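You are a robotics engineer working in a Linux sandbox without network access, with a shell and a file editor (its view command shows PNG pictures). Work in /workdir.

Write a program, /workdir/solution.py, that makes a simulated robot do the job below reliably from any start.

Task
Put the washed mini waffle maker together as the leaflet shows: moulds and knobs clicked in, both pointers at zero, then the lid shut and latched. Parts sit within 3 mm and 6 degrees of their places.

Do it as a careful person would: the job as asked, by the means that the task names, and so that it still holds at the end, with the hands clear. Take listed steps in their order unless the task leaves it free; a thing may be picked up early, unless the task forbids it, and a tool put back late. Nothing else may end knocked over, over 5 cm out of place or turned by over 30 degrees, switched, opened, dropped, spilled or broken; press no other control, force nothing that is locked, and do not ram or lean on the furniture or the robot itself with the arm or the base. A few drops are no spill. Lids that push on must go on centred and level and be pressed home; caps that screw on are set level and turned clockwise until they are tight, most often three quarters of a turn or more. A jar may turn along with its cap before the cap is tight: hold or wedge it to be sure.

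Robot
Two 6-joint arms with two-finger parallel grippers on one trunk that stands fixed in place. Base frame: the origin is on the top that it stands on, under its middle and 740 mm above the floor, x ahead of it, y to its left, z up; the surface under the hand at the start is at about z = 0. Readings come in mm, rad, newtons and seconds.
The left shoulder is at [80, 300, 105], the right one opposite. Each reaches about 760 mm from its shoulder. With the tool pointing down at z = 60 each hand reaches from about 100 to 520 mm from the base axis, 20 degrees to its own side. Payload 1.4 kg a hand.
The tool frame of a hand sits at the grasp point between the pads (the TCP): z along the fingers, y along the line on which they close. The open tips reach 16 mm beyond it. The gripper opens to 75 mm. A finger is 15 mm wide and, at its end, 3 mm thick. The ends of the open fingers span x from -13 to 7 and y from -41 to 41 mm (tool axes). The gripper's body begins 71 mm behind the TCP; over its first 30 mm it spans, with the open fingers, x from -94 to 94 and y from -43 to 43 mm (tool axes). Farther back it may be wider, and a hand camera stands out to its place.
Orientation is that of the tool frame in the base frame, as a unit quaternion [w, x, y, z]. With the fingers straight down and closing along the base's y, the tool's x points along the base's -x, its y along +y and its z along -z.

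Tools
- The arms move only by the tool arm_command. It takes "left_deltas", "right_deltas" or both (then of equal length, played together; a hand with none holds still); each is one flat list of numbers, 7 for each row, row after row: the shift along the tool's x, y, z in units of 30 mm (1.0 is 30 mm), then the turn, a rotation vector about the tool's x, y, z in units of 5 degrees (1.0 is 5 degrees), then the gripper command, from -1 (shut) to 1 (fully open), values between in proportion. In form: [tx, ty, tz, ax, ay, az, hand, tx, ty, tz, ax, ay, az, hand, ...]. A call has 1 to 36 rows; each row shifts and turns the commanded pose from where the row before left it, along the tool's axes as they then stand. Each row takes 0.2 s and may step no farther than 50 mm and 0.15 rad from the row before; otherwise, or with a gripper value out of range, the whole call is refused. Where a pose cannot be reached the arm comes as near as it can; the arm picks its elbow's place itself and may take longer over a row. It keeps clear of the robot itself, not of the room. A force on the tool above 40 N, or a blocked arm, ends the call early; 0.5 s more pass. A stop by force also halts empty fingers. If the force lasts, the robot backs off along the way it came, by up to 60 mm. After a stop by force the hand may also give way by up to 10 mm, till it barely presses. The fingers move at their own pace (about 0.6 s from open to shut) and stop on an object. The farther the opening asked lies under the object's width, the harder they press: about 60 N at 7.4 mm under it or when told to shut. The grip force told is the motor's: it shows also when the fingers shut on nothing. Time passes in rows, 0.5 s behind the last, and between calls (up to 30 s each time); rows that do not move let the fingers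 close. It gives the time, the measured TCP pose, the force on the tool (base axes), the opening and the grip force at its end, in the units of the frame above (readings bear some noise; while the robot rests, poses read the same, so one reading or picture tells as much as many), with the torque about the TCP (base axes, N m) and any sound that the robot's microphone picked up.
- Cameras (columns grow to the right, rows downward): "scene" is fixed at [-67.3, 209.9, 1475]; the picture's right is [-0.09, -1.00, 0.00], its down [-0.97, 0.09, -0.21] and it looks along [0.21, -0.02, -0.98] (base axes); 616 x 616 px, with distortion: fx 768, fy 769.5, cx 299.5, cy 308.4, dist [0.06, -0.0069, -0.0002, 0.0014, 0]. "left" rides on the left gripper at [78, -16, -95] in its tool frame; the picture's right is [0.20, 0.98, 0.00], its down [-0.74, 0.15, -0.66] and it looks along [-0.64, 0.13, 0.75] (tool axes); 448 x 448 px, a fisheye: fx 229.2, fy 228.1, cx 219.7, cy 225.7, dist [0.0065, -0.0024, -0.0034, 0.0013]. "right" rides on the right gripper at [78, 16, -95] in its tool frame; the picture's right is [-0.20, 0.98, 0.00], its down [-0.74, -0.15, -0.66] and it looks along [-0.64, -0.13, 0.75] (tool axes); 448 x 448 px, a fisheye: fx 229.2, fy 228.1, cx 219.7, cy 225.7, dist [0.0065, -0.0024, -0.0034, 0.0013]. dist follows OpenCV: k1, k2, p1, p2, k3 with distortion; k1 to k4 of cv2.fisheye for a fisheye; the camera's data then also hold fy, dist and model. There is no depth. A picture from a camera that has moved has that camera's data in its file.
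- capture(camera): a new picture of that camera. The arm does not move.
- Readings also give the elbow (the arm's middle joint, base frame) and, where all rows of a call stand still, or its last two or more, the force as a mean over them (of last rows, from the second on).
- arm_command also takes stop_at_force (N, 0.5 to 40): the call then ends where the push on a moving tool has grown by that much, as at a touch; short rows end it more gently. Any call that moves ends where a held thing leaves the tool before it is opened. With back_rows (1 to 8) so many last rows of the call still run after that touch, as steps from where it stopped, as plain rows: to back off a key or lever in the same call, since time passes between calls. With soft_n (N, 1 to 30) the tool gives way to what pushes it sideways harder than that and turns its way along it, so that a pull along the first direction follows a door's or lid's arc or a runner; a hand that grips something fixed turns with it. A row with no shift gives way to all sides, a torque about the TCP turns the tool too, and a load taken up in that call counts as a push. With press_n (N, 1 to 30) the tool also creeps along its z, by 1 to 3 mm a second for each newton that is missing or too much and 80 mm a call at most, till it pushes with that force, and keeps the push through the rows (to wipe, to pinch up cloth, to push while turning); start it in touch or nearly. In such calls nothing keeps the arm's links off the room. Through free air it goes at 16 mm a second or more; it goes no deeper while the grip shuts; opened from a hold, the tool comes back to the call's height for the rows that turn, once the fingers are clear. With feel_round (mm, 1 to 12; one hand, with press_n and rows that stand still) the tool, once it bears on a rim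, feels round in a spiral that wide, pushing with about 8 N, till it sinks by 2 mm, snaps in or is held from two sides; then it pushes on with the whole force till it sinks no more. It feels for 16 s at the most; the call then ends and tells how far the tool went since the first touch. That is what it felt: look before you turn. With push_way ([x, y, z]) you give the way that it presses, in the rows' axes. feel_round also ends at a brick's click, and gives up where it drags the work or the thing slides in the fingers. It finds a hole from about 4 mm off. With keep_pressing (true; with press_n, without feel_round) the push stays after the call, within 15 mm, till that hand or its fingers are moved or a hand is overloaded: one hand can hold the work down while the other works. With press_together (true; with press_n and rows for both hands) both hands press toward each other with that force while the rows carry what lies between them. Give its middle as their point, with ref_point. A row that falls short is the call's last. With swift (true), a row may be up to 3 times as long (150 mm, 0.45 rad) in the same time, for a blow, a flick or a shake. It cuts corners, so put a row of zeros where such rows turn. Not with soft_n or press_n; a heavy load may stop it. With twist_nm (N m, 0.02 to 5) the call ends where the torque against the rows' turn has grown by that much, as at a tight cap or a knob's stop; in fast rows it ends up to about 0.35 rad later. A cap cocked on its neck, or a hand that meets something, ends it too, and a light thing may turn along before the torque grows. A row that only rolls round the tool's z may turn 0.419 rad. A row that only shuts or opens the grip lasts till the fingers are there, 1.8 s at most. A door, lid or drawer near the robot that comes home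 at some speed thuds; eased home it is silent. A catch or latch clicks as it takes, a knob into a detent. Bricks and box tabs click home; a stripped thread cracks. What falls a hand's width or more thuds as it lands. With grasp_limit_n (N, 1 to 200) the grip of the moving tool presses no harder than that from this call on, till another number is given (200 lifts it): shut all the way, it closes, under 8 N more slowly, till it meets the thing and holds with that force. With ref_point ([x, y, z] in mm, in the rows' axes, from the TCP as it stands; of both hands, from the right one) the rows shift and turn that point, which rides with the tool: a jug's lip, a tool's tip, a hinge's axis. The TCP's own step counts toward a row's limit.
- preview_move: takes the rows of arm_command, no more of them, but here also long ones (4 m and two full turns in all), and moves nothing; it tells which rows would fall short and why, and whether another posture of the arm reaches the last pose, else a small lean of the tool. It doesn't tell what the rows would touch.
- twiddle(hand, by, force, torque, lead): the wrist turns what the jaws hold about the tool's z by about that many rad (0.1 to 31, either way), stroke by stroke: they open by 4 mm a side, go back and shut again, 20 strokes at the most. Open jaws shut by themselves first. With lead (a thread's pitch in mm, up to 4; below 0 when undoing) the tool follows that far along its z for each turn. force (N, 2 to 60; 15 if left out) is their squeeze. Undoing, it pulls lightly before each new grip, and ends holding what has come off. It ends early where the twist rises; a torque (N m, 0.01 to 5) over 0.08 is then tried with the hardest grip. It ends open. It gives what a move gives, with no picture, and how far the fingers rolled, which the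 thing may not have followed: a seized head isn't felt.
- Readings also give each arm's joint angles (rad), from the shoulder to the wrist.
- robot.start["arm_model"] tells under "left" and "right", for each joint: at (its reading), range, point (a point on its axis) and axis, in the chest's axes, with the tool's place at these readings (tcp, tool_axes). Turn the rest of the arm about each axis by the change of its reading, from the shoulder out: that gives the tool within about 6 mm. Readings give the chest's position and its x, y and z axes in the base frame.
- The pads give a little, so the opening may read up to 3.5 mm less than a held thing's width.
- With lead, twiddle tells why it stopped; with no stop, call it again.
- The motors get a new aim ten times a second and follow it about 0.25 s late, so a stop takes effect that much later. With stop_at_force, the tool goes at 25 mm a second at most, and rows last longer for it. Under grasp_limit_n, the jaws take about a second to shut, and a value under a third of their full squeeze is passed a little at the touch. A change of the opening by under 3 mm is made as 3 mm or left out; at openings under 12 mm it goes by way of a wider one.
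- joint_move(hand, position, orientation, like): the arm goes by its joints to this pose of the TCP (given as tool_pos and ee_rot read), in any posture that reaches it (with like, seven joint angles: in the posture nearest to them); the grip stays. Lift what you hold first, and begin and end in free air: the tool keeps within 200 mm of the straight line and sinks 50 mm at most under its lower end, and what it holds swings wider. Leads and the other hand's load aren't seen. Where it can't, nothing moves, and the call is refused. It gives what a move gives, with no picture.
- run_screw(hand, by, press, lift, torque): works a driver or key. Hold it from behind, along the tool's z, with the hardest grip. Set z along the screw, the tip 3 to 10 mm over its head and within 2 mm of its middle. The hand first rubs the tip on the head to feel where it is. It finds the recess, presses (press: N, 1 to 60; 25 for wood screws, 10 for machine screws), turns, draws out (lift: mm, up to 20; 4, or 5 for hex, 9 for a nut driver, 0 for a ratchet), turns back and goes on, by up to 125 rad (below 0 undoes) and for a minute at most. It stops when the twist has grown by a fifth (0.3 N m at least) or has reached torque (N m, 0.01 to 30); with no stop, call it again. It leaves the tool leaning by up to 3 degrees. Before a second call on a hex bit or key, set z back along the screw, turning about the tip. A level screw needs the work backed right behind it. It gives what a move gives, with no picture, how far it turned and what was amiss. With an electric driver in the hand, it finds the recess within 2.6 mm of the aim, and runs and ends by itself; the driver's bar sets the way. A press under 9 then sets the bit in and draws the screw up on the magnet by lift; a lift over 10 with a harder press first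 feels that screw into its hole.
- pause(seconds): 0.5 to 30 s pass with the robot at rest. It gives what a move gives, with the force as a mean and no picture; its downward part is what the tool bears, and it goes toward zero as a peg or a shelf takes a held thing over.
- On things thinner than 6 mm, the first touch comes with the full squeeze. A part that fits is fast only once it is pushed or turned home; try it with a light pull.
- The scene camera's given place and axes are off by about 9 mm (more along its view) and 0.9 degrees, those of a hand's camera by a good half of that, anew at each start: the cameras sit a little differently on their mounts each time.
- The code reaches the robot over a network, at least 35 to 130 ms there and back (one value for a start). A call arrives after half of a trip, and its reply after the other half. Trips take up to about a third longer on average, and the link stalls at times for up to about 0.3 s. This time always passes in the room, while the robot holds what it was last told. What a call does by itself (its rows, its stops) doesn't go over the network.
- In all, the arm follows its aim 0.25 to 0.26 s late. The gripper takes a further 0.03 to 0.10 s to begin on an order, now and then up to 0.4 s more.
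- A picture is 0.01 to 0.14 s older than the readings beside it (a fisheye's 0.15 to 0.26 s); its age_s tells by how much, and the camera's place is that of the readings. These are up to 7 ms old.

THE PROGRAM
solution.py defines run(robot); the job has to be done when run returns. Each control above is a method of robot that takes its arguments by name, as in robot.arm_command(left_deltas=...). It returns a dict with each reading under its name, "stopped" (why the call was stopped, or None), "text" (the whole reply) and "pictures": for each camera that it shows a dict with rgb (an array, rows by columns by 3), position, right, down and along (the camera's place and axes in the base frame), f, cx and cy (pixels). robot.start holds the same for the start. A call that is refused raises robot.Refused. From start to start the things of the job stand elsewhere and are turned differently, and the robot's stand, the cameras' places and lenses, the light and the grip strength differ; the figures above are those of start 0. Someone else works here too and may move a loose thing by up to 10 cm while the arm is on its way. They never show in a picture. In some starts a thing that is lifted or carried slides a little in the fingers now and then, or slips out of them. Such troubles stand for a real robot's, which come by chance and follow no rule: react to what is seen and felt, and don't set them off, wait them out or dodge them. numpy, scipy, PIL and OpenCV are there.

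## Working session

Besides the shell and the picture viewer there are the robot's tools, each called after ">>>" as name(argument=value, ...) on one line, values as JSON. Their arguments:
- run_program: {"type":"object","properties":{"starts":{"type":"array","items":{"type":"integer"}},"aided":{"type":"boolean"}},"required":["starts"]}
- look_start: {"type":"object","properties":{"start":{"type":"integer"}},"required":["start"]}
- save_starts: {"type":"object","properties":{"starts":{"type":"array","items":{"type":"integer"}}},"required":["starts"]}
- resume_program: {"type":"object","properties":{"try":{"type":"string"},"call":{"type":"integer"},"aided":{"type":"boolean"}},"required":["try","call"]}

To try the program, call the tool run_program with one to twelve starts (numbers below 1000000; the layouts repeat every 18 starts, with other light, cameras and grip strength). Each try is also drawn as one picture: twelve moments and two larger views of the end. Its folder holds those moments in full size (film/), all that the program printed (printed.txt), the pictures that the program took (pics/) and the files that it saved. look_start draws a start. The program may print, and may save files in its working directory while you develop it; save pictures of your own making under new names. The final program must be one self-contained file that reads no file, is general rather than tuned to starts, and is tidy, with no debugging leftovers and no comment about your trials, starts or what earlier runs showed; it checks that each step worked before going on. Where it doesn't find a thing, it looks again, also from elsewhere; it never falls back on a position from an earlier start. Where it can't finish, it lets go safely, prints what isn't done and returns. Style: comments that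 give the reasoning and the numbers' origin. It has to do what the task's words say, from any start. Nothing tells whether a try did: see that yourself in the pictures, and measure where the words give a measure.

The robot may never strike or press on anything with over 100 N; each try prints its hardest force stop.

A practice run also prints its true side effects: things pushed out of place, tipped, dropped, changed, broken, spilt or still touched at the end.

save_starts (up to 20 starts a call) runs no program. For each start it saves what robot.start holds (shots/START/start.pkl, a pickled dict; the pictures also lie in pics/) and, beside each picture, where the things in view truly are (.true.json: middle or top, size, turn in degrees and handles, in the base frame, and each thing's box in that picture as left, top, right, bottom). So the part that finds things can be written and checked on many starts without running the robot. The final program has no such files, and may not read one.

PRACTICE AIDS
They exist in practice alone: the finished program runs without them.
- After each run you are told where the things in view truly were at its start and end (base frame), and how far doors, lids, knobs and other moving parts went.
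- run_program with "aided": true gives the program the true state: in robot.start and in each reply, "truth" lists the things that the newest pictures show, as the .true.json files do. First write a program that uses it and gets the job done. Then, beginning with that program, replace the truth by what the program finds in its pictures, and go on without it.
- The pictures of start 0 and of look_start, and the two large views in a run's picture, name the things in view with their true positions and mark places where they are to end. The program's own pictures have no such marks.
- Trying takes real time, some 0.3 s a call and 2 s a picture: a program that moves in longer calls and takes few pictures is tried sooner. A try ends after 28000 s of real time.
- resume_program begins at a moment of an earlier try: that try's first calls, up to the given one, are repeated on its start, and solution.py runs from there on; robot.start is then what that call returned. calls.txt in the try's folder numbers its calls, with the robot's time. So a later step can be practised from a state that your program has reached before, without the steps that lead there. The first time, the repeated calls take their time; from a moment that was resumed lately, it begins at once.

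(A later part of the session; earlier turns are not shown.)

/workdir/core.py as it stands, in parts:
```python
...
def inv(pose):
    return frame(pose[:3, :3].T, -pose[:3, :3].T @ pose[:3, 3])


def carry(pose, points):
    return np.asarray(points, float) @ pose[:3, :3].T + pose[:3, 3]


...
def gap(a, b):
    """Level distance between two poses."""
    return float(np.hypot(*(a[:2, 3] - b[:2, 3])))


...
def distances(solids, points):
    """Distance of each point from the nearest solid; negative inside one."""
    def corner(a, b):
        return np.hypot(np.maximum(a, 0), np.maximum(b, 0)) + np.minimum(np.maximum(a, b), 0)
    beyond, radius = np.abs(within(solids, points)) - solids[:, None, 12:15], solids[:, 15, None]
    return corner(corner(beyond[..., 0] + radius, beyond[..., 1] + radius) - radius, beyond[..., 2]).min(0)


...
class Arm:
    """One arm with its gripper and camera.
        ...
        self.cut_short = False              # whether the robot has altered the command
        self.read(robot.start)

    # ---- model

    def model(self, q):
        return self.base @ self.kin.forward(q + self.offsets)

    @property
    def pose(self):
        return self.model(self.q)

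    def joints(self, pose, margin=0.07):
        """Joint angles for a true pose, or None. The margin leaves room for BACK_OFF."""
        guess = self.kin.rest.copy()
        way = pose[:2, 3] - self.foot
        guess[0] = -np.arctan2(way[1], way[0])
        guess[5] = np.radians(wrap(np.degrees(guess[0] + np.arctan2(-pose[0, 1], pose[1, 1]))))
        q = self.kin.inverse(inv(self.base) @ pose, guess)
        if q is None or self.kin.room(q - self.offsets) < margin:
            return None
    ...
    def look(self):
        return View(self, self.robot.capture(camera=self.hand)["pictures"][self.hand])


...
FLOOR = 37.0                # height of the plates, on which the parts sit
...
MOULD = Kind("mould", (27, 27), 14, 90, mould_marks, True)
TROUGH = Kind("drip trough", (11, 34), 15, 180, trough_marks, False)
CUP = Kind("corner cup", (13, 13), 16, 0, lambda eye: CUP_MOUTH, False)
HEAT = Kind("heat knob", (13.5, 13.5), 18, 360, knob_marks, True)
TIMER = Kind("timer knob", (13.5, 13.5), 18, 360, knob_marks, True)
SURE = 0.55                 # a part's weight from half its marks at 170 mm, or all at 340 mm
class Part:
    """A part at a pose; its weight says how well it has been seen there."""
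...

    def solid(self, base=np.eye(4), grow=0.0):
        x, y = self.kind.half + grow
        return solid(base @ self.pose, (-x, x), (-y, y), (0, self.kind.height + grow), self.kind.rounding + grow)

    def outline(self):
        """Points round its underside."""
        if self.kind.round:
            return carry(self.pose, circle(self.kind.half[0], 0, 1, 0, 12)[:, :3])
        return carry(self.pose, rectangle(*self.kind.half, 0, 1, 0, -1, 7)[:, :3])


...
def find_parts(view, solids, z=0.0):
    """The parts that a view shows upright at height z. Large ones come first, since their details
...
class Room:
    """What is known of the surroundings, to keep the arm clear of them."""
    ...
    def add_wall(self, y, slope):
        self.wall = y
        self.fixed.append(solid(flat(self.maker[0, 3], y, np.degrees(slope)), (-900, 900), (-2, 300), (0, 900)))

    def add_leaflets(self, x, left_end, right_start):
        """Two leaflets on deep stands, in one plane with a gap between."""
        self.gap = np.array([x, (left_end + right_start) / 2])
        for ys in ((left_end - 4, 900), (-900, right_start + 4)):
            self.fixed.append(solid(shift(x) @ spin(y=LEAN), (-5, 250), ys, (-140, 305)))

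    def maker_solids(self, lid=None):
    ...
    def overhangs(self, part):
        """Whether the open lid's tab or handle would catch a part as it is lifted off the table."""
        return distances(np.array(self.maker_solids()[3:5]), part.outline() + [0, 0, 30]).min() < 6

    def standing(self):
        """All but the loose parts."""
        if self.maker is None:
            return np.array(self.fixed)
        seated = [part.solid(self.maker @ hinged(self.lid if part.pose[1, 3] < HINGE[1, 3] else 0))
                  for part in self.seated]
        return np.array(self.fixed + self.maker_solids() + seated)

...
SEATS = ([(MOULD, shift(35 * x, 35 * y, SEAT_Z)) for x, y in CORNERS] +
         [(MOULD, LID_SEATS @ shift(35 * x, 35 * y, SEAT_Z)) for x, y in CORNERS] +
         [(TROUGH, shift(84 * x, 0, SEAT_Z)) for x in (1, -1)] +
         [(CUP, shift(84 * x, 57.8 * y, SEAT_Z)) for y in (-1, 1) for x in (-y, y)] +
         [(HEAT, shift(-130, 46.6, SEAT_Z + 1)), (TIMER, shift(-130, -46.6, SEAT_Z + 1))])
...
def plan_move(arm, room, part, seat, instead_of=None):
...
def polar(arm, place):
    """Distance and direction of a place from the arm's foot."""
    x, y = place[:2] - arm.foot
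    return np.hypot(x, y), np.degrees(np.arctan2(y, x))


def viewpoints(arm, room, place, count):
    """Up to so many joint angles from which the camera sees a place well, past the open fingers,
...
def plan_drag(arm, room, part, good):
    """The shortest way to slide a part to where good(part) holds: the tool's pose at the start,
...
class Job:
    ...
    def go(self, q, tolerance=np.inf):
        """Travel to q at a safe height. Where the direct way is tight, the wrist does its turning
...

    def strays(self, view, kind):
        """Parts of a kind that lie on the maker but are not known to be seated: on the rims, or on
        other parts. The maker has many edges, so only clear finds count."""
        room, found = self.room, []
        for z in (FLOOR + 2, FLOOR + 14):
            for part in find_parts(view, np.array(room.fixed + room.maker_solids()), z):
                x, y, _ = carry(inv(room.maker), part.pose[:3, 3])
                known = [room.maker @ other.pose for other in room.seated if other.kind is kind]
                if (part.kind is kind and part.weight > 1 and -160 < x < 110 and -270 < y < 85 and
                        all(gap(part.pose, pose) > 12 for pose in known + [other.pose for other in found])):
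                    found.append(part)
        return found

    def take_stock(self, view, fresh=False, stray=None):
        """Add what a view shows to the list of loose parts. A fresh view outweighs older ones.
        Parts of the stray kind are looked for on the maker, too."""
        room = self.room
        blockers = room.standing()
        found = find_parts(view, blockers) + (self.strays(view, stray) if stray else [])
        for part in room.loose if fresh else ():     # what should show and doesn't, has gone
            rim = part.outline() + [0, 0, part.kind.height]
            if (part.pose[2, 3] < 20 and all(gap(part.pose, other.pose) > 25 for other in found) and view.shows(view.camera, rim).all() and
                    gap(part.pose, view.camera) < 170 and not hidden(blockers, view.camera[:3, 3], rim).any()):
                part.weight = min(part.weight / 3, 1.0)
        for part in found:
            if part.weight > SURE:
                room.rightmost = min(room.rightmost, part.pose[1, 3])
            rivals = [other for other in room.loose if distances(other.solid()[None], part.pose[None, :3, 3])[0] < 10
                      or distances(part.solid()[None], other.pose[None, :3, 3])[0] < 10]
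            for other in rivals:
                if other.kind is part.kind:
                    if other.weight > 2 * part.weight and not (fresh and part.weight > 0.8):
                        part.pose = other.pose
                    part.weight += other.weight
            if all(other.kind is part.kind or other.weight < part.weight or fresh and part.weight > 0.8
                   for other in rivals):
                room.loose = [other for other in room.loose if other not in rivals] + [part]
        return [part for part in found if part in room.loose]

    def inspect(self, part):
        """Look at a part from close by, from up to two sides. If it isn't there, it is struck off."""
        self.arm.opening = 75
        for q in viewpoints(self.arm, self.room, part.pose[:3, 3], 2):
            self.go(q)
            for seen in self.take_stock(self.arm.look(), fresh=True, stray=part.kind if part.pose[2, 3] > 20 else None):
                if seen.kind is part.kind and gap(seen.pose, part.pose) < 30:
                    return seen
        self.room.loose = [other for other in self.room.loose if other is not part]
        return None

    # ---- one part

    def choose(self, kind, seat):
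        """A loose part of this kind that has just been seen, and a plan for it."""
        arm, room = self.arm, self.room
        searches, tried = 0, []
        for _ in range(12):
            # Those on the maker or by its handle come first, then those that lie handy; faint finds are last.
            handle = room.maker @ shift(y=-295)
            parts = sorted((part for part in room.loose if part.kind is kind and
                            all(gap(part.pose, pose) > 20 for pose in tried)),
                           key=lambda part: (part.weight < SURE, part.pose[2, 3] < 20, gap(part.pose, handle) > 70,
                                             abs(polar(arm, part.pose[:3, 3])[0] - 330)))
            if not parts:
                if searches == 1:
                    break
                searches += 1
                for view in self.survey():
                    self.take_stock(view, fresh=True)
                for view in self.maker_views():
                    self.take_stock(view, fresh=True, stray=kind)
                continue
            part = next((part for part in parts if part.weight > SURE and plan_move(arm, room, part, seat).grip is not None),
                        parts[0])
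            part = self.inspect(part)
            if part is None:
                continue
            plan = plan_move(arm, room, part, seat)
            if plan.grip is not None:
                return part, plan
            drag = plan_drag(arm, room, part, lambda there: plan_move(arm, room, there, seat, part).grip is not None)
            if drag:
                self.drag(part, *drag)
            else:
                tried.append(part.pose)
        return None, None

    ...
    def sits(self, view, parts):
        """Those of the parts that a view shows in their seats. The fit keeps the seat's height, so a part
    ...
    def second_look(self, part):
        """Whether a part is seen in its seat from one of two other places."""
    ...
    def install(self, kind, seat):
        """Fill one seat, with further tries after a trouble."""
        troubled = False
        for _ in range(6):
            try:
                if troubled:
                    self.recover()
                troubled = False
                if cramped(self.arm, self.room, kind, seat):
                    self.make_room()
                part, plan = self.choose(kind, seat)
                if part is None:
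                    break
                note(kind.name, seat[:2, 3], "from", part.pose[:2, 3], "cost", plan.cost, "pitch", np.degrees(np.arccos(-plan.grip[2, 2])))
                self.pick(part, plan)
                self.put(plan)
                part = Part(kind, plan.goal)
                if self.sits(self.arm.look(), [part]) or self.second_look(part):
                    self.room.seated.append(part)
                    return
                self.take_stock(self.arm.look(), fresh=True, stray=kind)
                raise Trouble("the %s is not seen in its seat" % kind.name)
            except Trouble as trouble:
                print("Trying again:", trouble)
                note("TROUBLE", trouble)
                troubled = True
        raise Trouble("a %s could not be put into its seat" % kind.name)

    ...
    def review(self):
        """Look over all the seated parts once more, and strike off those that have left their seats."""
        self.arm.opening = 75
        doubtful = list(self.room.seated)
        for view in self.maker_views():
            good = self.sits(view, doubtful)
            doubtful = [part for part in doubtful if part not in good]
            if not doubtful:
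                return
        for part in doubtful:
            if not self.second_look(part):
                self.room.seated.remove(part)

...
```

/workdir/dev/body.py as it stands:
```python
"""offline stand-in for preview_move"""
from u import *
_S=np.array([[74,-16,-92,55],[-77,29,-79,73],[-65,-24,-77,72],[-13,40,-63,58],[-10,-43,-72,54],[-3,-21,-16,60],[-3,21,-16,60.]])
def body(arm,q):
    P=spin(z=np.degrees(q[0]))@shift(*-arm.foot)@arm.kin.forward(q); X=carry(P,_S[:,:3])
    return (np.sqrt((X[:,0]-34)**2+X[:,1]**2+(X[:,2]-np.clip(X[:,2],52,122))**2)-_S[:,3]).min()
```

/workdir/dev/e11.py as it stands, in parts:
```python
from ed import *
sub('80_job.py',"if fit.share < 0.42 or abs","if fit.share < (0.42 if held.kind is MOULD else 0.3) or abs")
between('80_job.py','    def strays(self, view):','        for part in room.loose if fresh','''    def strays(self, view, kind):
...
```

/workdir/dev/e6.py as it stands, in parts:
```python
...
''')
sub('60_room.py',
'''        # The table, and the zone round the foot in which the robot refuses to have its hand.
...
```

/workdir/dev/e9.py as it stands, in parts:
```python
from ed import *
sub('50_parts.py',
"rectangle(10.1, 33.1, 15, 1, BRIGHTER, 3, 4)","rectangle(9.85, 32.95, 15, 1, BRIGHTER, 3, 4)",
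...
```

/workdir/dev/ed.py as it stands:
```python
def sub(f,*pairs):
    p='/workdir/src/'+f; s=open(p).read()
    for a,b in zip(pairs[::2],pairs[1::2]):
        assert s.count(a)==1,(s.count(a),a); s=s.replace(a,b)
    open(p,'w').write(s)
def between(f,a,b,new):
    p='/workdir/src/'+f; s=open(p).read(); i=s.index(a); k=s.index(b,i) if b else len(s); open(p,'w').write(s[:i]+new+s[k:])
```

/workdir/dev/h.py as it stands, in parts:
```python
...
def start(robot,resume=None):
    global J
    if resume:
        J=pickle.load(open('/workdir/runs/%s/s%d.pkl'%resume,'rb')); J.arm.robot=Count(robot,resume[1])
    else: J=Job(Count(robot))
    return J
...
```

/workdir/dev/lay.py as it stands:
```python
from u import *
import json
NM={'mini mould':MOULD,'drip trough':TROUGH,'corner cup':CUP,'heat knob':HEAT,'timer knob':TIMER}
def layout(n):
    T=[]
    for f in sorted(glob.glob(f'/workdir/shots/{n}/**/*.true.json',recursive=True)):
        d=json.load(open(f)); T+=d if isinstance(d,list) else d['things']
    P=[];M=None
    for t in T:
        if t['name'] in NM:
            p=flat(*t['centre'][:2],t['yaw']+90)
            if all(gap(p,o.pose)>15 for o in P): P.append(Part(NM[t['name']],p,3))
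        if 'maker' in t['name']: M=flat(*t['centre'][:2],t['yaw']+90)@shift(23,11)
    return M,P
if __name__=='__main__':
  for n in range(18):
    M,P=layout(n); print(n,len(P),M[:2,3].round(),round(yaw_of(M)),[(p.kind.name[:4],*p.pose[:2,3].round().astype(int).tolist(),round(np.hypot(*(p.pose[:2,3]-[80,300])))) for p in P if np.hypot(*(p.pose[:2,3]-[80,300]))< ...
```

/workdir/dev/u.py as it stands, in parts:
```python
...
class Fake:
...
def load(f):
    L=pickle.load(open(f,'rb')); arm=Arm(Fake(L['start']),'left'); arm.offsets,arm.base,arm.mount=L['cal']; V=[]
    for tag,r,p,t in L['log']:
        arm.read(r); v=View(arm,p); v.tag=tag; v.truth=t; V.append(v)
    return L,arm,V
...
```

View /workdir/v/a.png

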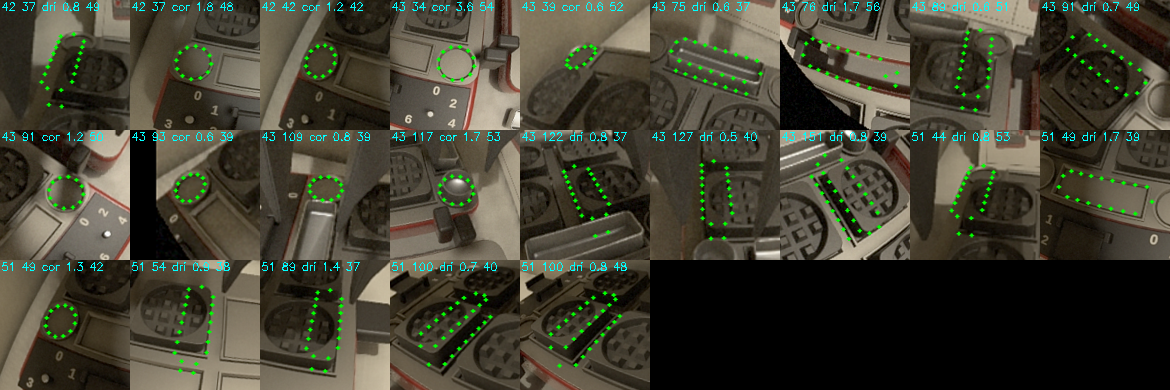

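```bash
cd /workdir/dev && cat > e12.py <<'E'
from ed import *
between('80_job.py','    def strays(self, view, kind):','        for part in room.loose if fresh','''    def strays(self, view, kind):
        """What look like parts of this kind that lie unseated on the maker: on the rims, or on other
        parts. The maker has many edges, so these finds have no weight yet."""
        room, found = self.room, []
        known = [room.maker @ part.pose for part in room.seated if part.kind is kind]
        for z in (FLOOR + 2, FLOOR + 14):
            for part in find_parts(view, np.array(room.fixed + room.maker_solids()), z):
                x, y, _ = carry(inv(room.maker), part.pose[:3, 3])
                if (part.kind is kind and part.weight > 0.8 and -160 < x < 110 and -270 < y < 85 and
                        all(gap(part.pose, pose) > 12 for pose in known)):
                    found.append(Part(kind, part.pose))
        return found

    def take_stock(self, view, fresh=False, stray=None):
        """Add what a view shows to the list of loose parts. A fresh view outweighs older ones.
        Parts of the stray kind are looked for on the maker, too."""
        room = self.room
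        blockers = room.standing()
        found = find_parts(view, blockers)
        for part in self.strays(view, stray) if stray else ():
            if all(gap(part.pose, other.pose) > 20 or not other.on_maker for other in room.loose):
                room.loose.append(part)
''')
between('80_job.py','    def inspect(self, part):','    # ---- one part','''    def inspect(self, part):
        """Look at a part from close by, from more than one side if need be. If it isn't there, it
        is struck off. One on the maker has to show in the same place from two sides."""
        room, sighted = self.room, []
        self.arm.opening = 75
        for q in viewpoints(self.arm, room, part.pose[:3, 3], 3):
            self.go(q)
            view = self.arm.look()
            found = self.strays(view, part.kind) if part.on_maker else self.take_stock(view, fresh=True)
            found = [seen for seen in found if seen.kind is part.kind and gap(seen.pose, part.pose) < 30]
            for seen in found:
                if not part.on_maker:
                    return seen
                if any(np.linalg.norm((seen.pose - other.pose)[:3, 3]) < 5 for other in sighted):
                    part.pose, part.weight = seen.pose, 1.0
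                    return part
            sighted += found
            if part.weight < SURE and not sighted:      # a faint find is worth only one look
                break
        room.loose = [other for other in room.loose if other is not part]
        return None

''')
sub('80_job.py',
"if (part.pose[2, 3] < 20 and all(","if (not part.on_maker and all(",
"key=lambda part: (part.weight < SURE, part.pose[2, 3] < 20, gap","key=lambda part: (not part.on_maker, part.weight < SURE, gap",
'''            part = next((part for part in parts if part.weight > SURE and plan_move(arm, room, part, seat).grip is not None),
                        parts[0])
''','''            part = next((part for part in parts if part.on_maker or
                         part.weight > SURE and plan_move(arm, room, part, seat).grip is not None), parts[0])
''',
'''            drag = plan_drag(arm, room, part, lambda there: plan_move(arm, room, there, seat, part).grip is not None)
''','''            drag = not part.on_maker and plan_drag(
                arm, room, part, lambda there: plan_move(arm, room, there, seat, part).grip is not None)
''',
"            plan = plan_move(arm, room, part, seat)\n","            plan = plan_move(arm, room, part, seat, part)\n",
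"plan_move(arm, room, part, seat).grip is not None), parts[0])","plan_move(arm, room, part, seat, part).grip is not None), parts[0])",
"        for _ in range(12):\n            # Those on","        for _ in range(20):\n            # Those on",
"                if self.sits(self.arm.look(), [part]) or self.second_look(part):","                if self.sits(self.arm.look(), [part]) or self.second_look(part) or kind.clicks:",
"        doubtful = list(self.room.seated)\n","        doubtful = [part for part in self.room.seated if not part.kind.clicks]\n",
'"""Look over all the seated parts once more, and strike off those that have left their seats."""','"""Look once more at the parts that merely stand in their seats, and strike off those that have left them."""')
sub('50_parts.py','''    def solid(self, base''','''    @property
    def on_maker(self):
        return self.pose[2, 3] > 20

    def solid(self, base''')
sub('60_room.py',"        return distances(np.array(self.maker_solids()[3:5]), part.outline() + [0, 0, 30]).min() < 6",
"        return not part.on_maker and distances(np.array(self.maker_solids()[3:5]), part.outline() + [0, 0, 30]).min() < 6")
E
python e12.py; python build.py; grep -n "def plan_move" -A4 ../core.py; cat > t43.py <<'E'
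from lay import *
from body import body
import multiprocessing as mp
CALLS=[0]
def _al(s,st,op): CALLS[0]+=1; return all(body(s,q)>0 for q in st)
Arm.allows=_al
def setup(n):
    M,P=layout(n); st=pickle.load(open(f'/workdir/shots/{n}/start.pkl','rb')); arm=Arm(Fake(st),'left')
    room=Room(arm.foot); room.maker=M; room.add_wall(M[1,3]+135,0); room.add_leaflets(M[0,3]+150,100,-120); room.loose=P; room.rightmost=min(p.pose[1,3] for p in P)
    return arm,room
def work(n):
    arm,room=setup(n); out='%d: '%n; P=list(room.loose)
    for p in P:
        r=polar(arm,p.pose[:3,3])[0]
        if r>170 and not room.overhangs(p): continue
        seat=[s for k,s in SEATS if k is p.kind][-1 if p.kind is not CUP else 0]
        order=[MOULD,TROUGH,CUP,HEAT,TIMER]; t=time.time(); CALLS[0]=0
        room.loose=[o for o in P if order.index(o.kind)>=order.index(p.kind)]
        pl=plan_move(arm,room,p,seat,p)
        if pl.grip is not None: out+='%s r%.0f cost %.0f (%d); '%(p.kind.name[:4],r,pl.cost,CALLS[0]); continue
        d=plan_drag(arm,room,p,lambda t: plan_move(arm,room,t,seat,p).grip is not None)
        out+='%s r%.0f %s (%d %.0fs); '%(p.kind.name[:4],r,'NONE' if d is None else 'DRAG lean %.0f op %.0f way %s'%(np.degrees(np.arccos(-d[0][2,2])),d[1],d[2][:2].round()),CALLS[0],time.time()-t)
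    return out
if __name__=='__main__':
    for o in mp.Pool(2).map(work,range(18)): print(o)
E
time python t43.py
```

```text
1112:def plan_move(arm, room, part, seat, instead_of=None):
1113-    kind, solids, best = part.kind, room.solids(without=instead_of), Plan()
1114-    for cost, grip, width in () if room.overhangs(part) else grasps(kind):
1115-        if cost < best.cost:
1116-            take, turn = best_turn(arm, kind, part.pose, grip, min(width + 12, 75), solids)
0: drip r97 DRAG lean 36 op 34 way [ 55. -35.] (153 4s); 
1: drip r125 cost 15 (10); drip r147 cost 5 (11); moul r419 DRAG lean 0 op 0 way [-38.  11.] (0 0s); 
2: drip r110 DRAG lean 18 op 38 way [ 60. -25.] (509 4s); corn r146 cost 6 (24); moul r420 DRAG lean 0 op 0 way [-29. -28.] (0 0s); 
3: drip r118 DRAG lean 12 op 34 way [ 47. -45.] (353 2s); corn r167 cost 6 (30); corn r334 DRAG lean 0 op 38 way [-39.  10.] (0 1s); 
4: corn r158 cost 5 (20); 
5: drip r116 DRAG lean 6 op 47 way [65. -3.] (154 1s); corn r168 cost 5 (21); corn r400 DRAG lean 6 op 38 way [-33. -23.] (0 1s); 
6: drip r87 NONE (187 6s); corn r168 cost 4 (21); corn r141 cost 5 (39); 
7: corn r144 cost 6 (31); 
8: drip r115 cost 18 (18); corn r166 cost 5 (23); 
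9: drip r98 NONE (628 5s); corn r155 cost 4 (20); heat r155 cost 11 (72); 
10: drip r110 DRAG lean 18 op 47 way [ 44. -47.] (96 2s); heat r153 cost 5 (34); 
11: corn r141 cost 5 (37); corn r115 cost 13 (87); corn r333 DRAG lean 0 op 38 way [-38.  14.] (0 1s); 
12: drip r100 DRAG lean 6 op 38 way [63. 14.] (174 2s); corn r166 cost 6 (22); corn r162 cost 6 (21); moul r156 cost 5 (1); 
13: drip r128 cost 5 (9); corn r143 cost 6 (34); 
14: drip r137 cost 5 (6); corn r142 cost 6 (32); moul r143 cost 3 (6); 
15: corn r144 cost 5 (28); moul r356 DRAG lean 0 op 0 way [-40.   2.] (0 0s); heat r107 DRAG lean 12 op 39 way [ 57. -31.] (267 3s); 
16: drip r163 cost 6 (5); heat r136 cost 7 (116); 
17: corn r150 cost 5 (25); 
real	0m23.382s
user	0m42.684s
sys	0m0.098s
```

```bash
cd /workdir; ls; wc -l src/*.py; cat dev/h.py
```

```text
__pycache__
core.py
dev
pics
runs
shots
solution.py
src
start0
v
  108 src/10_geometry.py
  292 src/20_arm.py
  188 src/30_vision.py
  159 src/40_maker.py
  212 src/50_parts.py
   93 src/60_room.py
  206 src/70_plan.py
  485 src/80_job.py
  197 src/85_lid.py
 1940 total
"""dev harness: records pictures, notes and resumable states"""
import sys,pickle,time,traceback,inspect; sys.path.insert(0,'/workdir')
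import core
from core import *
np.set_printoptions(precision=1,suppress=True,linewidth=200)
def getkind(n): return {k.name:k for k in (MOULD,TROUGH,CUP,HEAT,TIMER)}[n]
Kind.__reduce__=lambda s:(getkind,(s.name,))
class Count:
    def __init__(s,r,n=0): s.r=r; s.n=n; s.start=r.start; s.Refused=r.Refused; s.truth=None
    def __getattr__(s,k):
        f=getattr(s.r,k)
        def g(**a):
            s.n+=1; out=f(**a)
            if out.get('truth'): s.truth=out['truth']
            if k=='capture': s.pic=out['pictures'][a['camera']]
            if out.get('stopped'): note('  STOP',out['stopped'][:120])
            h=[l for l in out['text'].split('\n') if 'heard' in l and 'snap' not in l]
            if h: note('  SOUND',h)
            return out
        return g
LOG=[]; NOTES=open('notes.txt','w'); J=None
def fmt(w): return '%.2f'%w if isinstance(w,(float,np.floating)) else ('('+' '.join(map(fmt,w))+')' if isinstance(w,tuple) else str(w))
def note(*w): print(J.arm.robot.n if J else 0,'p%d'%(len(LOG)-1),*map(fmt,w),file=NOTES,flush=True)
core.note=note
def state(j):
    r=j.arm.robot; j.arm.robot=None; rep=j.arm.reply; j.arm.reply={k:v for k,v in rep.items() if k!='pictures'}
    try: return pickle.dumps(j)
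    finally: j.arm.robot=r
_look=Arm.look
def look(s):
    v=_look(s); LOG.append((inspect.stack()[1].function+'<'+inspect.stack()[2].function,s.robot.pic,state(J),s.robot.truth)); return v
Arm.look=look
def mark(j,tag):
    open('s%d.pkl'%j.arm.robot.n,'wb').write(state(j)); note('STATE',tag,'t',j.arm.reply.get('t'))
def start(robot,resume=None):
    global J
    if resume:
        J=pickle.load(open('/workdir/runs/%s/s%d.pkl'%resume,'rb')); J.arm.robot=Count(robot,resume[1])
    else: J=Job(Count(robot))
    return J
def session(robot,body,resume=None):
    j=start(robot,resume); t0=time.time()
    try: body(j)
    except Exception: print(traceback.format_exc()[-700:])
    pickle.dump(LOG,open('log.pkl','wb')); print('real %.0f cpu %.0f pics %d'%(time.time()-t0,time.process_time(),len(LOG)))
_inst=Job.install
def inst(j,k,s): _inst(j,k,s); mark(j,k.name)
Job.install=inst
def whole(j):
    try:
        if j.room.maker is None: j.explore(); mark(j,'x')
        if not j.room.lid: j.assemble(); mark(j,'all')
        j.close(); mark(j,'closed')
        T=tool_down((0,0,0),82,50); c=carry(T,j.arm.mount[:3,3]); T=shift(*(np.array([-122,-85,125])-c))@T
        q=j.arm.joints(j.room.maker@T)
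        if q is not None and clearance(j.arm,q,75,j.room.solids())>0: j.arm.opening=75; j.go(q); j.arm.look()
    except Trouble as t: print('Stopped:',t)
    j.withdraw(); print('undone',j.undone())
```

```bash
cd /workdir; cat src/10_geometry.py src/20_arm.py
```

```text
import itertools

import cv2
import numpy as np
from scipy.ndimage import gaussian_filter1d, maximum_filter1d
from scipy.optimize import least_squares
from scipy.spatial.transform import Rotation


class Trouble(Exception):
    """A step did not work; the text says what was seen or felt."""


# --------------------------------------------------------------------------- geometry
# Poses are 4x4 matrices. Lengths are in mm; angles are in degrees unless marked as rad.

def rot(vector):
    """Rotation matrix of a rotation vector (rad)."""
    return cv2.Rodrigues(np.asarray(vector, float).reshape(3, 1))[0]


def frame(turn=np.eye(3), place=(0, 0, 0)):
    pose = np.eye(4)
    pose[:3, :3], pose[:3, 3] = turn, place
    return pose


def shift(x=0.0, y=0.0, z=0.0):
    return frame(place=(x, y, z))


def spin(x=0.0, y=0.0, z=0.0):
    return frame(rot(np.radians([x, y, z])))


def inv(pose):
    return frame(pose[:3, :3].T, -pose[:3, :3].T @ pose[:3, 3])


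def carry(pose, points):
    return np.asarray(points, float) @ pose[:3, :3].T + pose[:3, 3]


def from_six(six):
    """Pose from a shift and a rotation vector (rad)."""
    return frame(rot(six[3:]), six[:3])


def to_six(pose):
    return np.r_[pose[:3, 3], Rotation.from_matrix(pose[:3, :3]).as_rotvec()]


def yaw_of(pose):
    return np.degrees(np.arctan2(pose[1, 0], pose[0, 0]))


def wrap(angle, period=360.0):
    return (angle + period / 2) % period - period / 2


def flat(x, y, yaw=0.0, z=0.0):
    """Pose of a thing that stands level."""
    return shift(x, y, z) @ spin(z=yaw)


def gap(a, b):
    """Level distance between two poses."""
    return float(np.hypot(*(a[:2, 3] - b[:2, 3])))


def tool_down(place, yaw=0.0, pitch=0.0):
    """Tool pose with the fingers down, swung forward by pitch toward the heading yaw.
    The hand's camera then sits behind the fingers and looks along the heading."""
    return flat(place[0], place[1], yaw, place[2]) @ spin(y=180 - pitch)

# A solid is a box with rounded upright edges, as a row: the inverse of its middle's pose (12),
# its half sizes (3) and the radius of the rounding.

def solid(pose, xs, ys, zs, radius=0.0):
    low, high = np.array([xs, ys, zs], float).T
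    return np.r_[inv(pose @ shift(*(low + high) / 2))[:3].ravel(), (high - low) / 2, radius]


def within(solids, points):
    """The points in the axes of each solid."""
    rows = solids[:, :12].reshape(-1, 3, 4)
    return points @ rows[:, :, :3].transpose(0, 2, 1) + rows[:, None, :, 3]


def distances(solids, points):
    """Distance of each point from the nearest solid; negative inside one."""
    def corner(a, b):
        return np.hypot(np.maximum(a, 0), np.maximum(b, 0)) + np.minimum(np.maximum(a, b), 0)
    beyond, radius = np.abs(within(solids, points)) - solids[:, None, 12:15], solids[:, 15, None]
    return corner(corner(beyond[..., 0] + radius, beyond[..., 1] + radius) - radius, beyond[..., 2]).min(0)


def hidden(solids, eye, points):
    """Which points lie behind a solid as seen from the eye."""
    if not len(solids):
        return np.zeros(len(points), bool)
    start, half = within(solids, points), solids[:, None, 12:15]
    way = within(solids, eye[None]) - start + 1e-9
    a, b = (-half - start) / way, (half - start) / way
    enter, leave = np.minimum(a, b).max(2), np.maximum(a, b).min(2)
    return ((enter < leave) & (leave > 0) & (enter < 1)).any(0)



# --------------------------------------------------------------------------- the arms

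JOINTS = [0, 1, 3, 4, 5, 6]     # the readings list seven angles; the third is not a joint
# Friction lets each joint rest up to this far behind its command (rad). A joint that is always
# eased in from the same side lags by the same amount, so the tool repeats to about 0.5 mm.
# The elbow comes from the other side than the shoulder: their lags then cancel at the tool.
APPROACH = np.array([1, 1, -1, 1, 1, 1])
DEAD_BAND = np.array([0.006, 0.024, 0.013, 0.019, 0.016, 0.016])
BACK_OFF = -APPROACH * np.array([0.020, 0.060, 0.045, 0.050, 0.045, 0.045])
EASE = (0.6, 0.3, 0.13, 0.05, 0.015, 0.0)
STRAIGHT_ELBOW = 0.42           # rad; the arm is stretched out at 0.24
MIRROR = np.diag([1.0, -1.0, 1.0, 1.0])
LEFT_MOUNT = frame(rot(np.radians([-34.4, -28.0, 74.8])), (78, -16, -95.5))
MOUNT = {"left": LEFT_MOUNT, "right": MIRROR @ LEFT_MOUNT @ np.diag([-1.0, 1.0, 1.0, 1.0])}


class Kinematics:
    """The arm as its motors see it, from robot.start["arm_model"]."""

    def __init__(self, model, chest):
        self.rest = np.array(model["at"])[JOINTS]
        self.limits = np.array(model["range"])[JOINTS]
        self.limits[2, 0] = STRAIGHT_ELBOW
        self.points = np.array(model["point"])[JOINTS] + chest
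        axes = np.array(model["axis"])[JOINTS]
        self.axes = axes / np.linalg.norm(axes, axis=1, keepdims=True)
        u, _, vt = np.linalg.svd(np.array(model["tool_axes"]).T)
        self.tool = frame(u @ vt, np.array(model["tcp"]) + chest)

    def chain(self, q):
        """The tool's pose, and each joint's axis with a point on it."""
        turn, place = np.eye(3), np.zeros(3)
        axes, points = np.zeros((6, 3)), np.zeros((6, 3))
        for i in range(6):
            axes[i], points[i] = turn @ self.axes[i], turn @ self.points[i] + place
            turn = turn @ rot(self.axes[i] * (q[i] - self.rest[i]))
            place = points[i] - turn @ self.points[i]
        return frame(turn, place) @ self.tool, axes, points

    def forward(self, q, jacobian=False):
        pose, axes, points = self.chain(q)
        if jacobian:
            return pose, np.vstack([np.cross(axes, pose[:3, 3] - points).T, axes.T])
        return pose

    def inverse(self, pose, q):
        """Joint angles near q that give the pose, or None."""
        weight = np.array([1, 1, 1, 200, 200, 200.0])       # 200 mm: the wrist's length
        for _ in range(25):
            now, jacobian = self.forward(q, True)
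            turn = Rotation.from_matrix(pose[:3, :3] @ now[:3, :3].T).as_rotvec()
            error = np.r_[pose[:3, 3] - now[:3, 3], turn] * weight
            if np.abs(error).max() < 0.01:
                return q
            jacobian *= weight[:, None]
            step = np.linalg.solve(jacobian.T @ jacobian + 4 * np.eye(6), jacobian.T @ error)
            q = q + step * min(1.0, 0.4 / np.abs(step).max())
            q[2] = max(q[2], 0.27)                          # keep the elbow up
        return None

    def room(self, q):
        """Least distance of a joint from its limit (rad)."""
        return min((q - self.limits[:, 0]).min(), (self.limits[:, 1] - q).min())


class Arm:
    """One arm with its gripper and camera.

    The motors' readings are off by a constant for each joint and a small lean of the base, and
    the camera is off on its mount. These are measured from pictures; every pose that goes in or
    out of this class is a true one.
    """

    def __init__(self, robot, hand):
        self.robot, self.hand = robot, hand
        self.kin = Kinematics(robot.start["arm_model"][hand], np.array(robot.start["chest position"]))
        self.foot = self.kin.points[0, :2]
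        # Round its foot the robot bars the hand from a zone of roughly this size.
        self.guard = solid(shift(*self.foot), (-72, 72), (-72, 72), (30, 150), 72)[None]
        self.offsets, self.base, self.mount = np.zeros(6), np.eye(4), MOUNT[hand]
        self.lag = APPROACH * DEAD_BAND
        self.opening, self.snaps, self.clicks = 75.0, 0, 0
        self.q = self.kin.rest
        self.aim = self.q_aim = None        # the command, which rows are relative to
        self.cut_short = False              # whether the robot has altered the command
        self.read(robot.start)

    # ---- model

    def model(self, q):
        return self.base @ self.kin.forward(q + self.offsets)

    @property
    def pose(self):
        return self.model(self.q)

    def joints(self, pose, margin=0.07):
        """Joint angles for a true pose, or None. The margin leaves room for BACK_OFF."""
        guess = self.kin.rest.copy()
        way = pose[:2, 3] - self.foot
        guess[0] = -np.arctan2(way[1], way[0])
        guess[5] = np.radians(wrap(np.degrees(guess[0] + np.arctan2(-pose[0, 1], pose[1, 1]))))
        q = self.kin.inverse(inv(self.base) @ pose, guess)
        if q is None or self.kin.room(q - self.offsets) < margin:
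            return None
        return q - self.offsets

    def above(self, q, height):
        """Joint angles that lie this high over q and from which shoulder and elbow alone, each
        going its APPROACH way, bring the tool straight down to q."""
        for _ in range(4):
            pose, jacobian = self.kin.forward(q + self.offsets, True)
            way = pose[:2, 3] - self.foot
            out = way @ jacobian[:2, 1:3] / np.linalg.norm(way)
            step = np.array([0, -1, np.clip(out[0] / out[1], 0, 0.6), 0, 0, 0])
            q = q + step * height / 4 / (jacobian[2] @ step)
        return q

    # ---- calls to the robot

    def call(self, control, **arguments):
        try:
            return self.read(getattr(self.robot, control)(**arguments))
        except self.robot.Refused as refusal:
            raise Trouble("the robot refused a move: %s" % refusal)

    def read(self, reply):
        self.reply = reply
        w, x, y, z = reply[self.hand + "_ee_rot"]
        self.reading = frame(Rotation.from_quat([x, y, z, w]).as_matrix(), reply[self.hand + "_tool_pos"])
        angles = np.array(reply[self.hand + "_joint angles"])[JOINTS]
        q = self.kin.inverse(self.reading, angles)      # the tool's place is the steadier reading
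        self.q = angles if q is None else q
        self.width = reply[self.hand + "_gripper_width"]
        self.force = np.array(reply[self.hand + "_wrist_force"])
        heard = reply.get("text", "").partition("heard:")[2].partition("\n")[0]
        self.snaps += "snap" in heard
        self.clicks += "click" in heard
        return reply

    def sync(self):
        """Make the command known again: stops and presses move it. Needs free air."""
        q = np.clip(self.q, self.kin.limits[:, 0] + 0.01, self.kin.limits[:, 1] - 0.01)
        self.aim, self.q_aim, self.cut_short = self.kin.forward(q), q, False
        x, y, z, w = Rotation.from_matrix(self.aim[:3, :3]).as_quat()
        self.call("joint_move", hand=self.hand, position=self.aim[:3, 3].tolist(),
                  orientation=[float(w), float(x), float(y), float(z)])

    def rows(self, steps, opening):
        """The robot's argument for steps: shifts and rotation vectors in the tool's axes."""
        grip = np.clip(opening / 37.5 - 1, -1, 1)
        rows = [[*step[:3] / 30, *np.degrees(step[3:]) / 5, grip] for step in steps]
        return {self.hand + "_deltas": np.ravel(rows).tolist()}

    def allows(self, stations, opening):
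        """Ask the robot whether it lets the hand come in to these joint angles near its body."""
        outside = np.r_[stations[0][0], self.kin.rest[1:4], stations[0][4:]]
        path = [*np.linspace(self.q_aim, outside, 5)[1:], *np.linspace(outside, stations[0], 4)[1:-1], *stations]
        poses = [self.aim] + [self.kin.forward(q) for q in path]
        steps = [to_six(inv(a) @ b) for a, b in zip(poses, poses[1:])]
        return "would meet" not in self.robot.preview_move(**self.rows(steps, opening))["text"]

    def send(self, steps, **options):
        """Play steps with the present opening."""
        for i in range(0, len(steps), 36):
            reply = self.call("arm_command", **self.rows(steps[i:i + 36], self.opening), **options)
            self.cut_short |= "out of reach" in reply["text"]
            if reply["stopped"]:
                self.aim, self.q_aim = self.reading, self.q
                break
        return reply

    def play(self, path, **options):
        """Command a list of joint angles, a row for each, or more where the step is long."""
        steps = []
        for q in path:
            q = np.clip(q, self.kin.limits[:, 0] + 0.005, self.kin.limits[:, 1] - 0.005)
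            six = to_six(inv(self.aim) @ self.kin.forward(q))
            count = int(max(np.linalg.norm(six[:3]) / 42, np.linalg.norm(six[3:]) / 0.13)) + 1
            for between in np.linspace(self.q_aim, q, count + 1)[1:]:
                pose = self.kin.forward(between)
                steps.append(to_six(inv(self.aim) @ pose))
                self.aim = pose
            self.q_aim = q
        return self.send(steps, **options)

    def move(self, path, **options):
        """Play a path through free air."""
        reply = self.play(path, **options)
        if reply["stopped"]:
            raise Trouble("the %s arm was stopped: %s" % (self.hand, reply["stopped"]))
        if self.cut_short:
            self.sync()
        return reply

    def grip(self, opening, rows=3, **options):
        self.opening = opening
        return self.send(np.zeros((rows, 6)), **options)

    # ---- moves

    def line(self, start, goal, step=12.0):
        """Joint path along a straight line between two true poses."""
        six = to_six(inv(start) @ goal)
        count = int(max(np.linalg.norm(six[:3]) / step, np.linalg.norm(six[3:]) / 0.1)) + 1
        path = [self.joints(start @ from_six(six * (i + 1) / count), 0.0) for i in range(count)]
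        return [q for q in path if q is not None]

    def raised(self, q, height):
        """q lifted to at least this height; where the wrist is at its limit the tool tips up."""
        pose = self.model(q)
        if pose[2, 3] >= height:
            return q
        lifted = shift(z=height - pose[2, 3]) @ pose
        high = self.kin.inverse(inv(self.base) @ lifted, q + self.offsets)
        if high is not None and self.kin.room(high - self.offsets) > 0.01:
            return high - self.offsets
        return self.above(q, height - pose[2, 3])

    def column(self, q, height):
        """Path from q straight up to the height."""
        return [q] + [self.raised(q, level) for level in np.arange(height, self.model(q)[2, 3], -20.0)[::-1]]

    def across(self, stations, height):
        """Path through these joint angles that nowhere sinks under the height."""
        return [self.raised(q, height) for a, b in zip(stations, stations[1:])
                for q in np.linspace(a, b, int(np.abs(b - a).max() / 0.09) + 2)[1:]]

    def settle(self, q, tolerance=np.inf, path=None):
        """Come to rest at q from the APPROACH side, learning the lag until the tool is within
        tolerance. The path, if any, leads to where the approach begins."""
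        for attempt in range(5):
            back = q + BACK_OFF
            if attempt or path is None:
                path = [(self.q_aim + back) / 2]
            self.move(path + [back, back] + [q + self.lag + (BACK_OFF - self.lag) * e for e in EASE])
            miss = np.linalg.norm(self.pose[:3, 3] - self.model(q)[:3, 3])
            if miss > 25:
                raise Trouble("the %s hand stays %.0f mm from its aim" % (self.hand, miss))
            usual = APPROACH * DEAD_BAND
            self.lag = np.clip(self.lag + 0.7 * (q - self.q), usual - 0.02, usual + 0.02)
            if miss < tolerance * (1 + attempt / 4):
                return

    def descend(self, q, **options):
        """From a settled pose given by above(), go down to q: the other joints stay stuck."""
        start, goal = self.q_aim.copy(), self.q_aim.copy()
        goal[1:3] = (q + self.lag)[1:3]
        return self.play([goal + (start - goal) * e for e in (0.85, 0.65, 0.45) + EASE[1:]], **options)

    def follow(self, path, slack, most=30.0, force=None):
        """Go along a joint path under a load; yields after each call how far the tool trails (mm).
        The soft wrist gives way to the load, so the three big joints put the command ahead by what
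        the tool trailed, up to most. While it trails by more than slack, a point is tried again."""
        lead, last = np.zeros(3), self.q
        for i, q in enumerate(path):
            friction, last = DEAD_BAND * np.tanh((q - last) / 0.004), q
            jacobian = self.kin.forward(q + self.offsets, True)[1]
            options = {} if force is None else {"grasp_limit_n": float(force[i])}
            for _ in range(3):
                goal = q + friction + np.r_[np.linalg.solve(jacobian[:3, :3], lead), 0, 0, 0]
                self.move(list(np.linspace(self.q_aim, goal, 4)[1:]), **options)
                trail = self.model(q)[:3, 3] - self.pose[:3, 3]
                lead = 0.95 * lead + 0.7 * trail
                lead *= min(1, most / np.linalg.norm(lead))
                yield np.linalg.norm(trail)
                if np.linalg.norm(trail) < slack:
                    break

    def slide(self, way, rows=1, **options):
        """Shift the command by way (base axes), in so many rows."""
        return self.send([np.r_[self.pose[:3, :3].T @ way / rows, 0, 0, 0]] * rows, **options)

    def press(self, force, way=(0, 0, 0), rows=5, **options):
        """Bear straight down with the force, while the command shifts by way."""
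        down = self.pose[:3, :3].T @ [0, 0, -1]
        return self.slide(np.array(way, float), rows, press_n=force, push_way=down.tolist(), **options)

    def rise(self, height):
        """Lift by this much. After a press the command lies deep below the tool, so it is raised
        in steps until the readings follow."""
        goal = self.pose[2, 3] + height
        for _ in range(14):
            if self.pose[2, 3] > goal:
                break
            self.slide(np.array([0, 0, 16.0]), 2)
        self.sync()

    def look(self):
        return View(self, self.robot.capture(camera=self.hand)["pictures"][self.hand])
```

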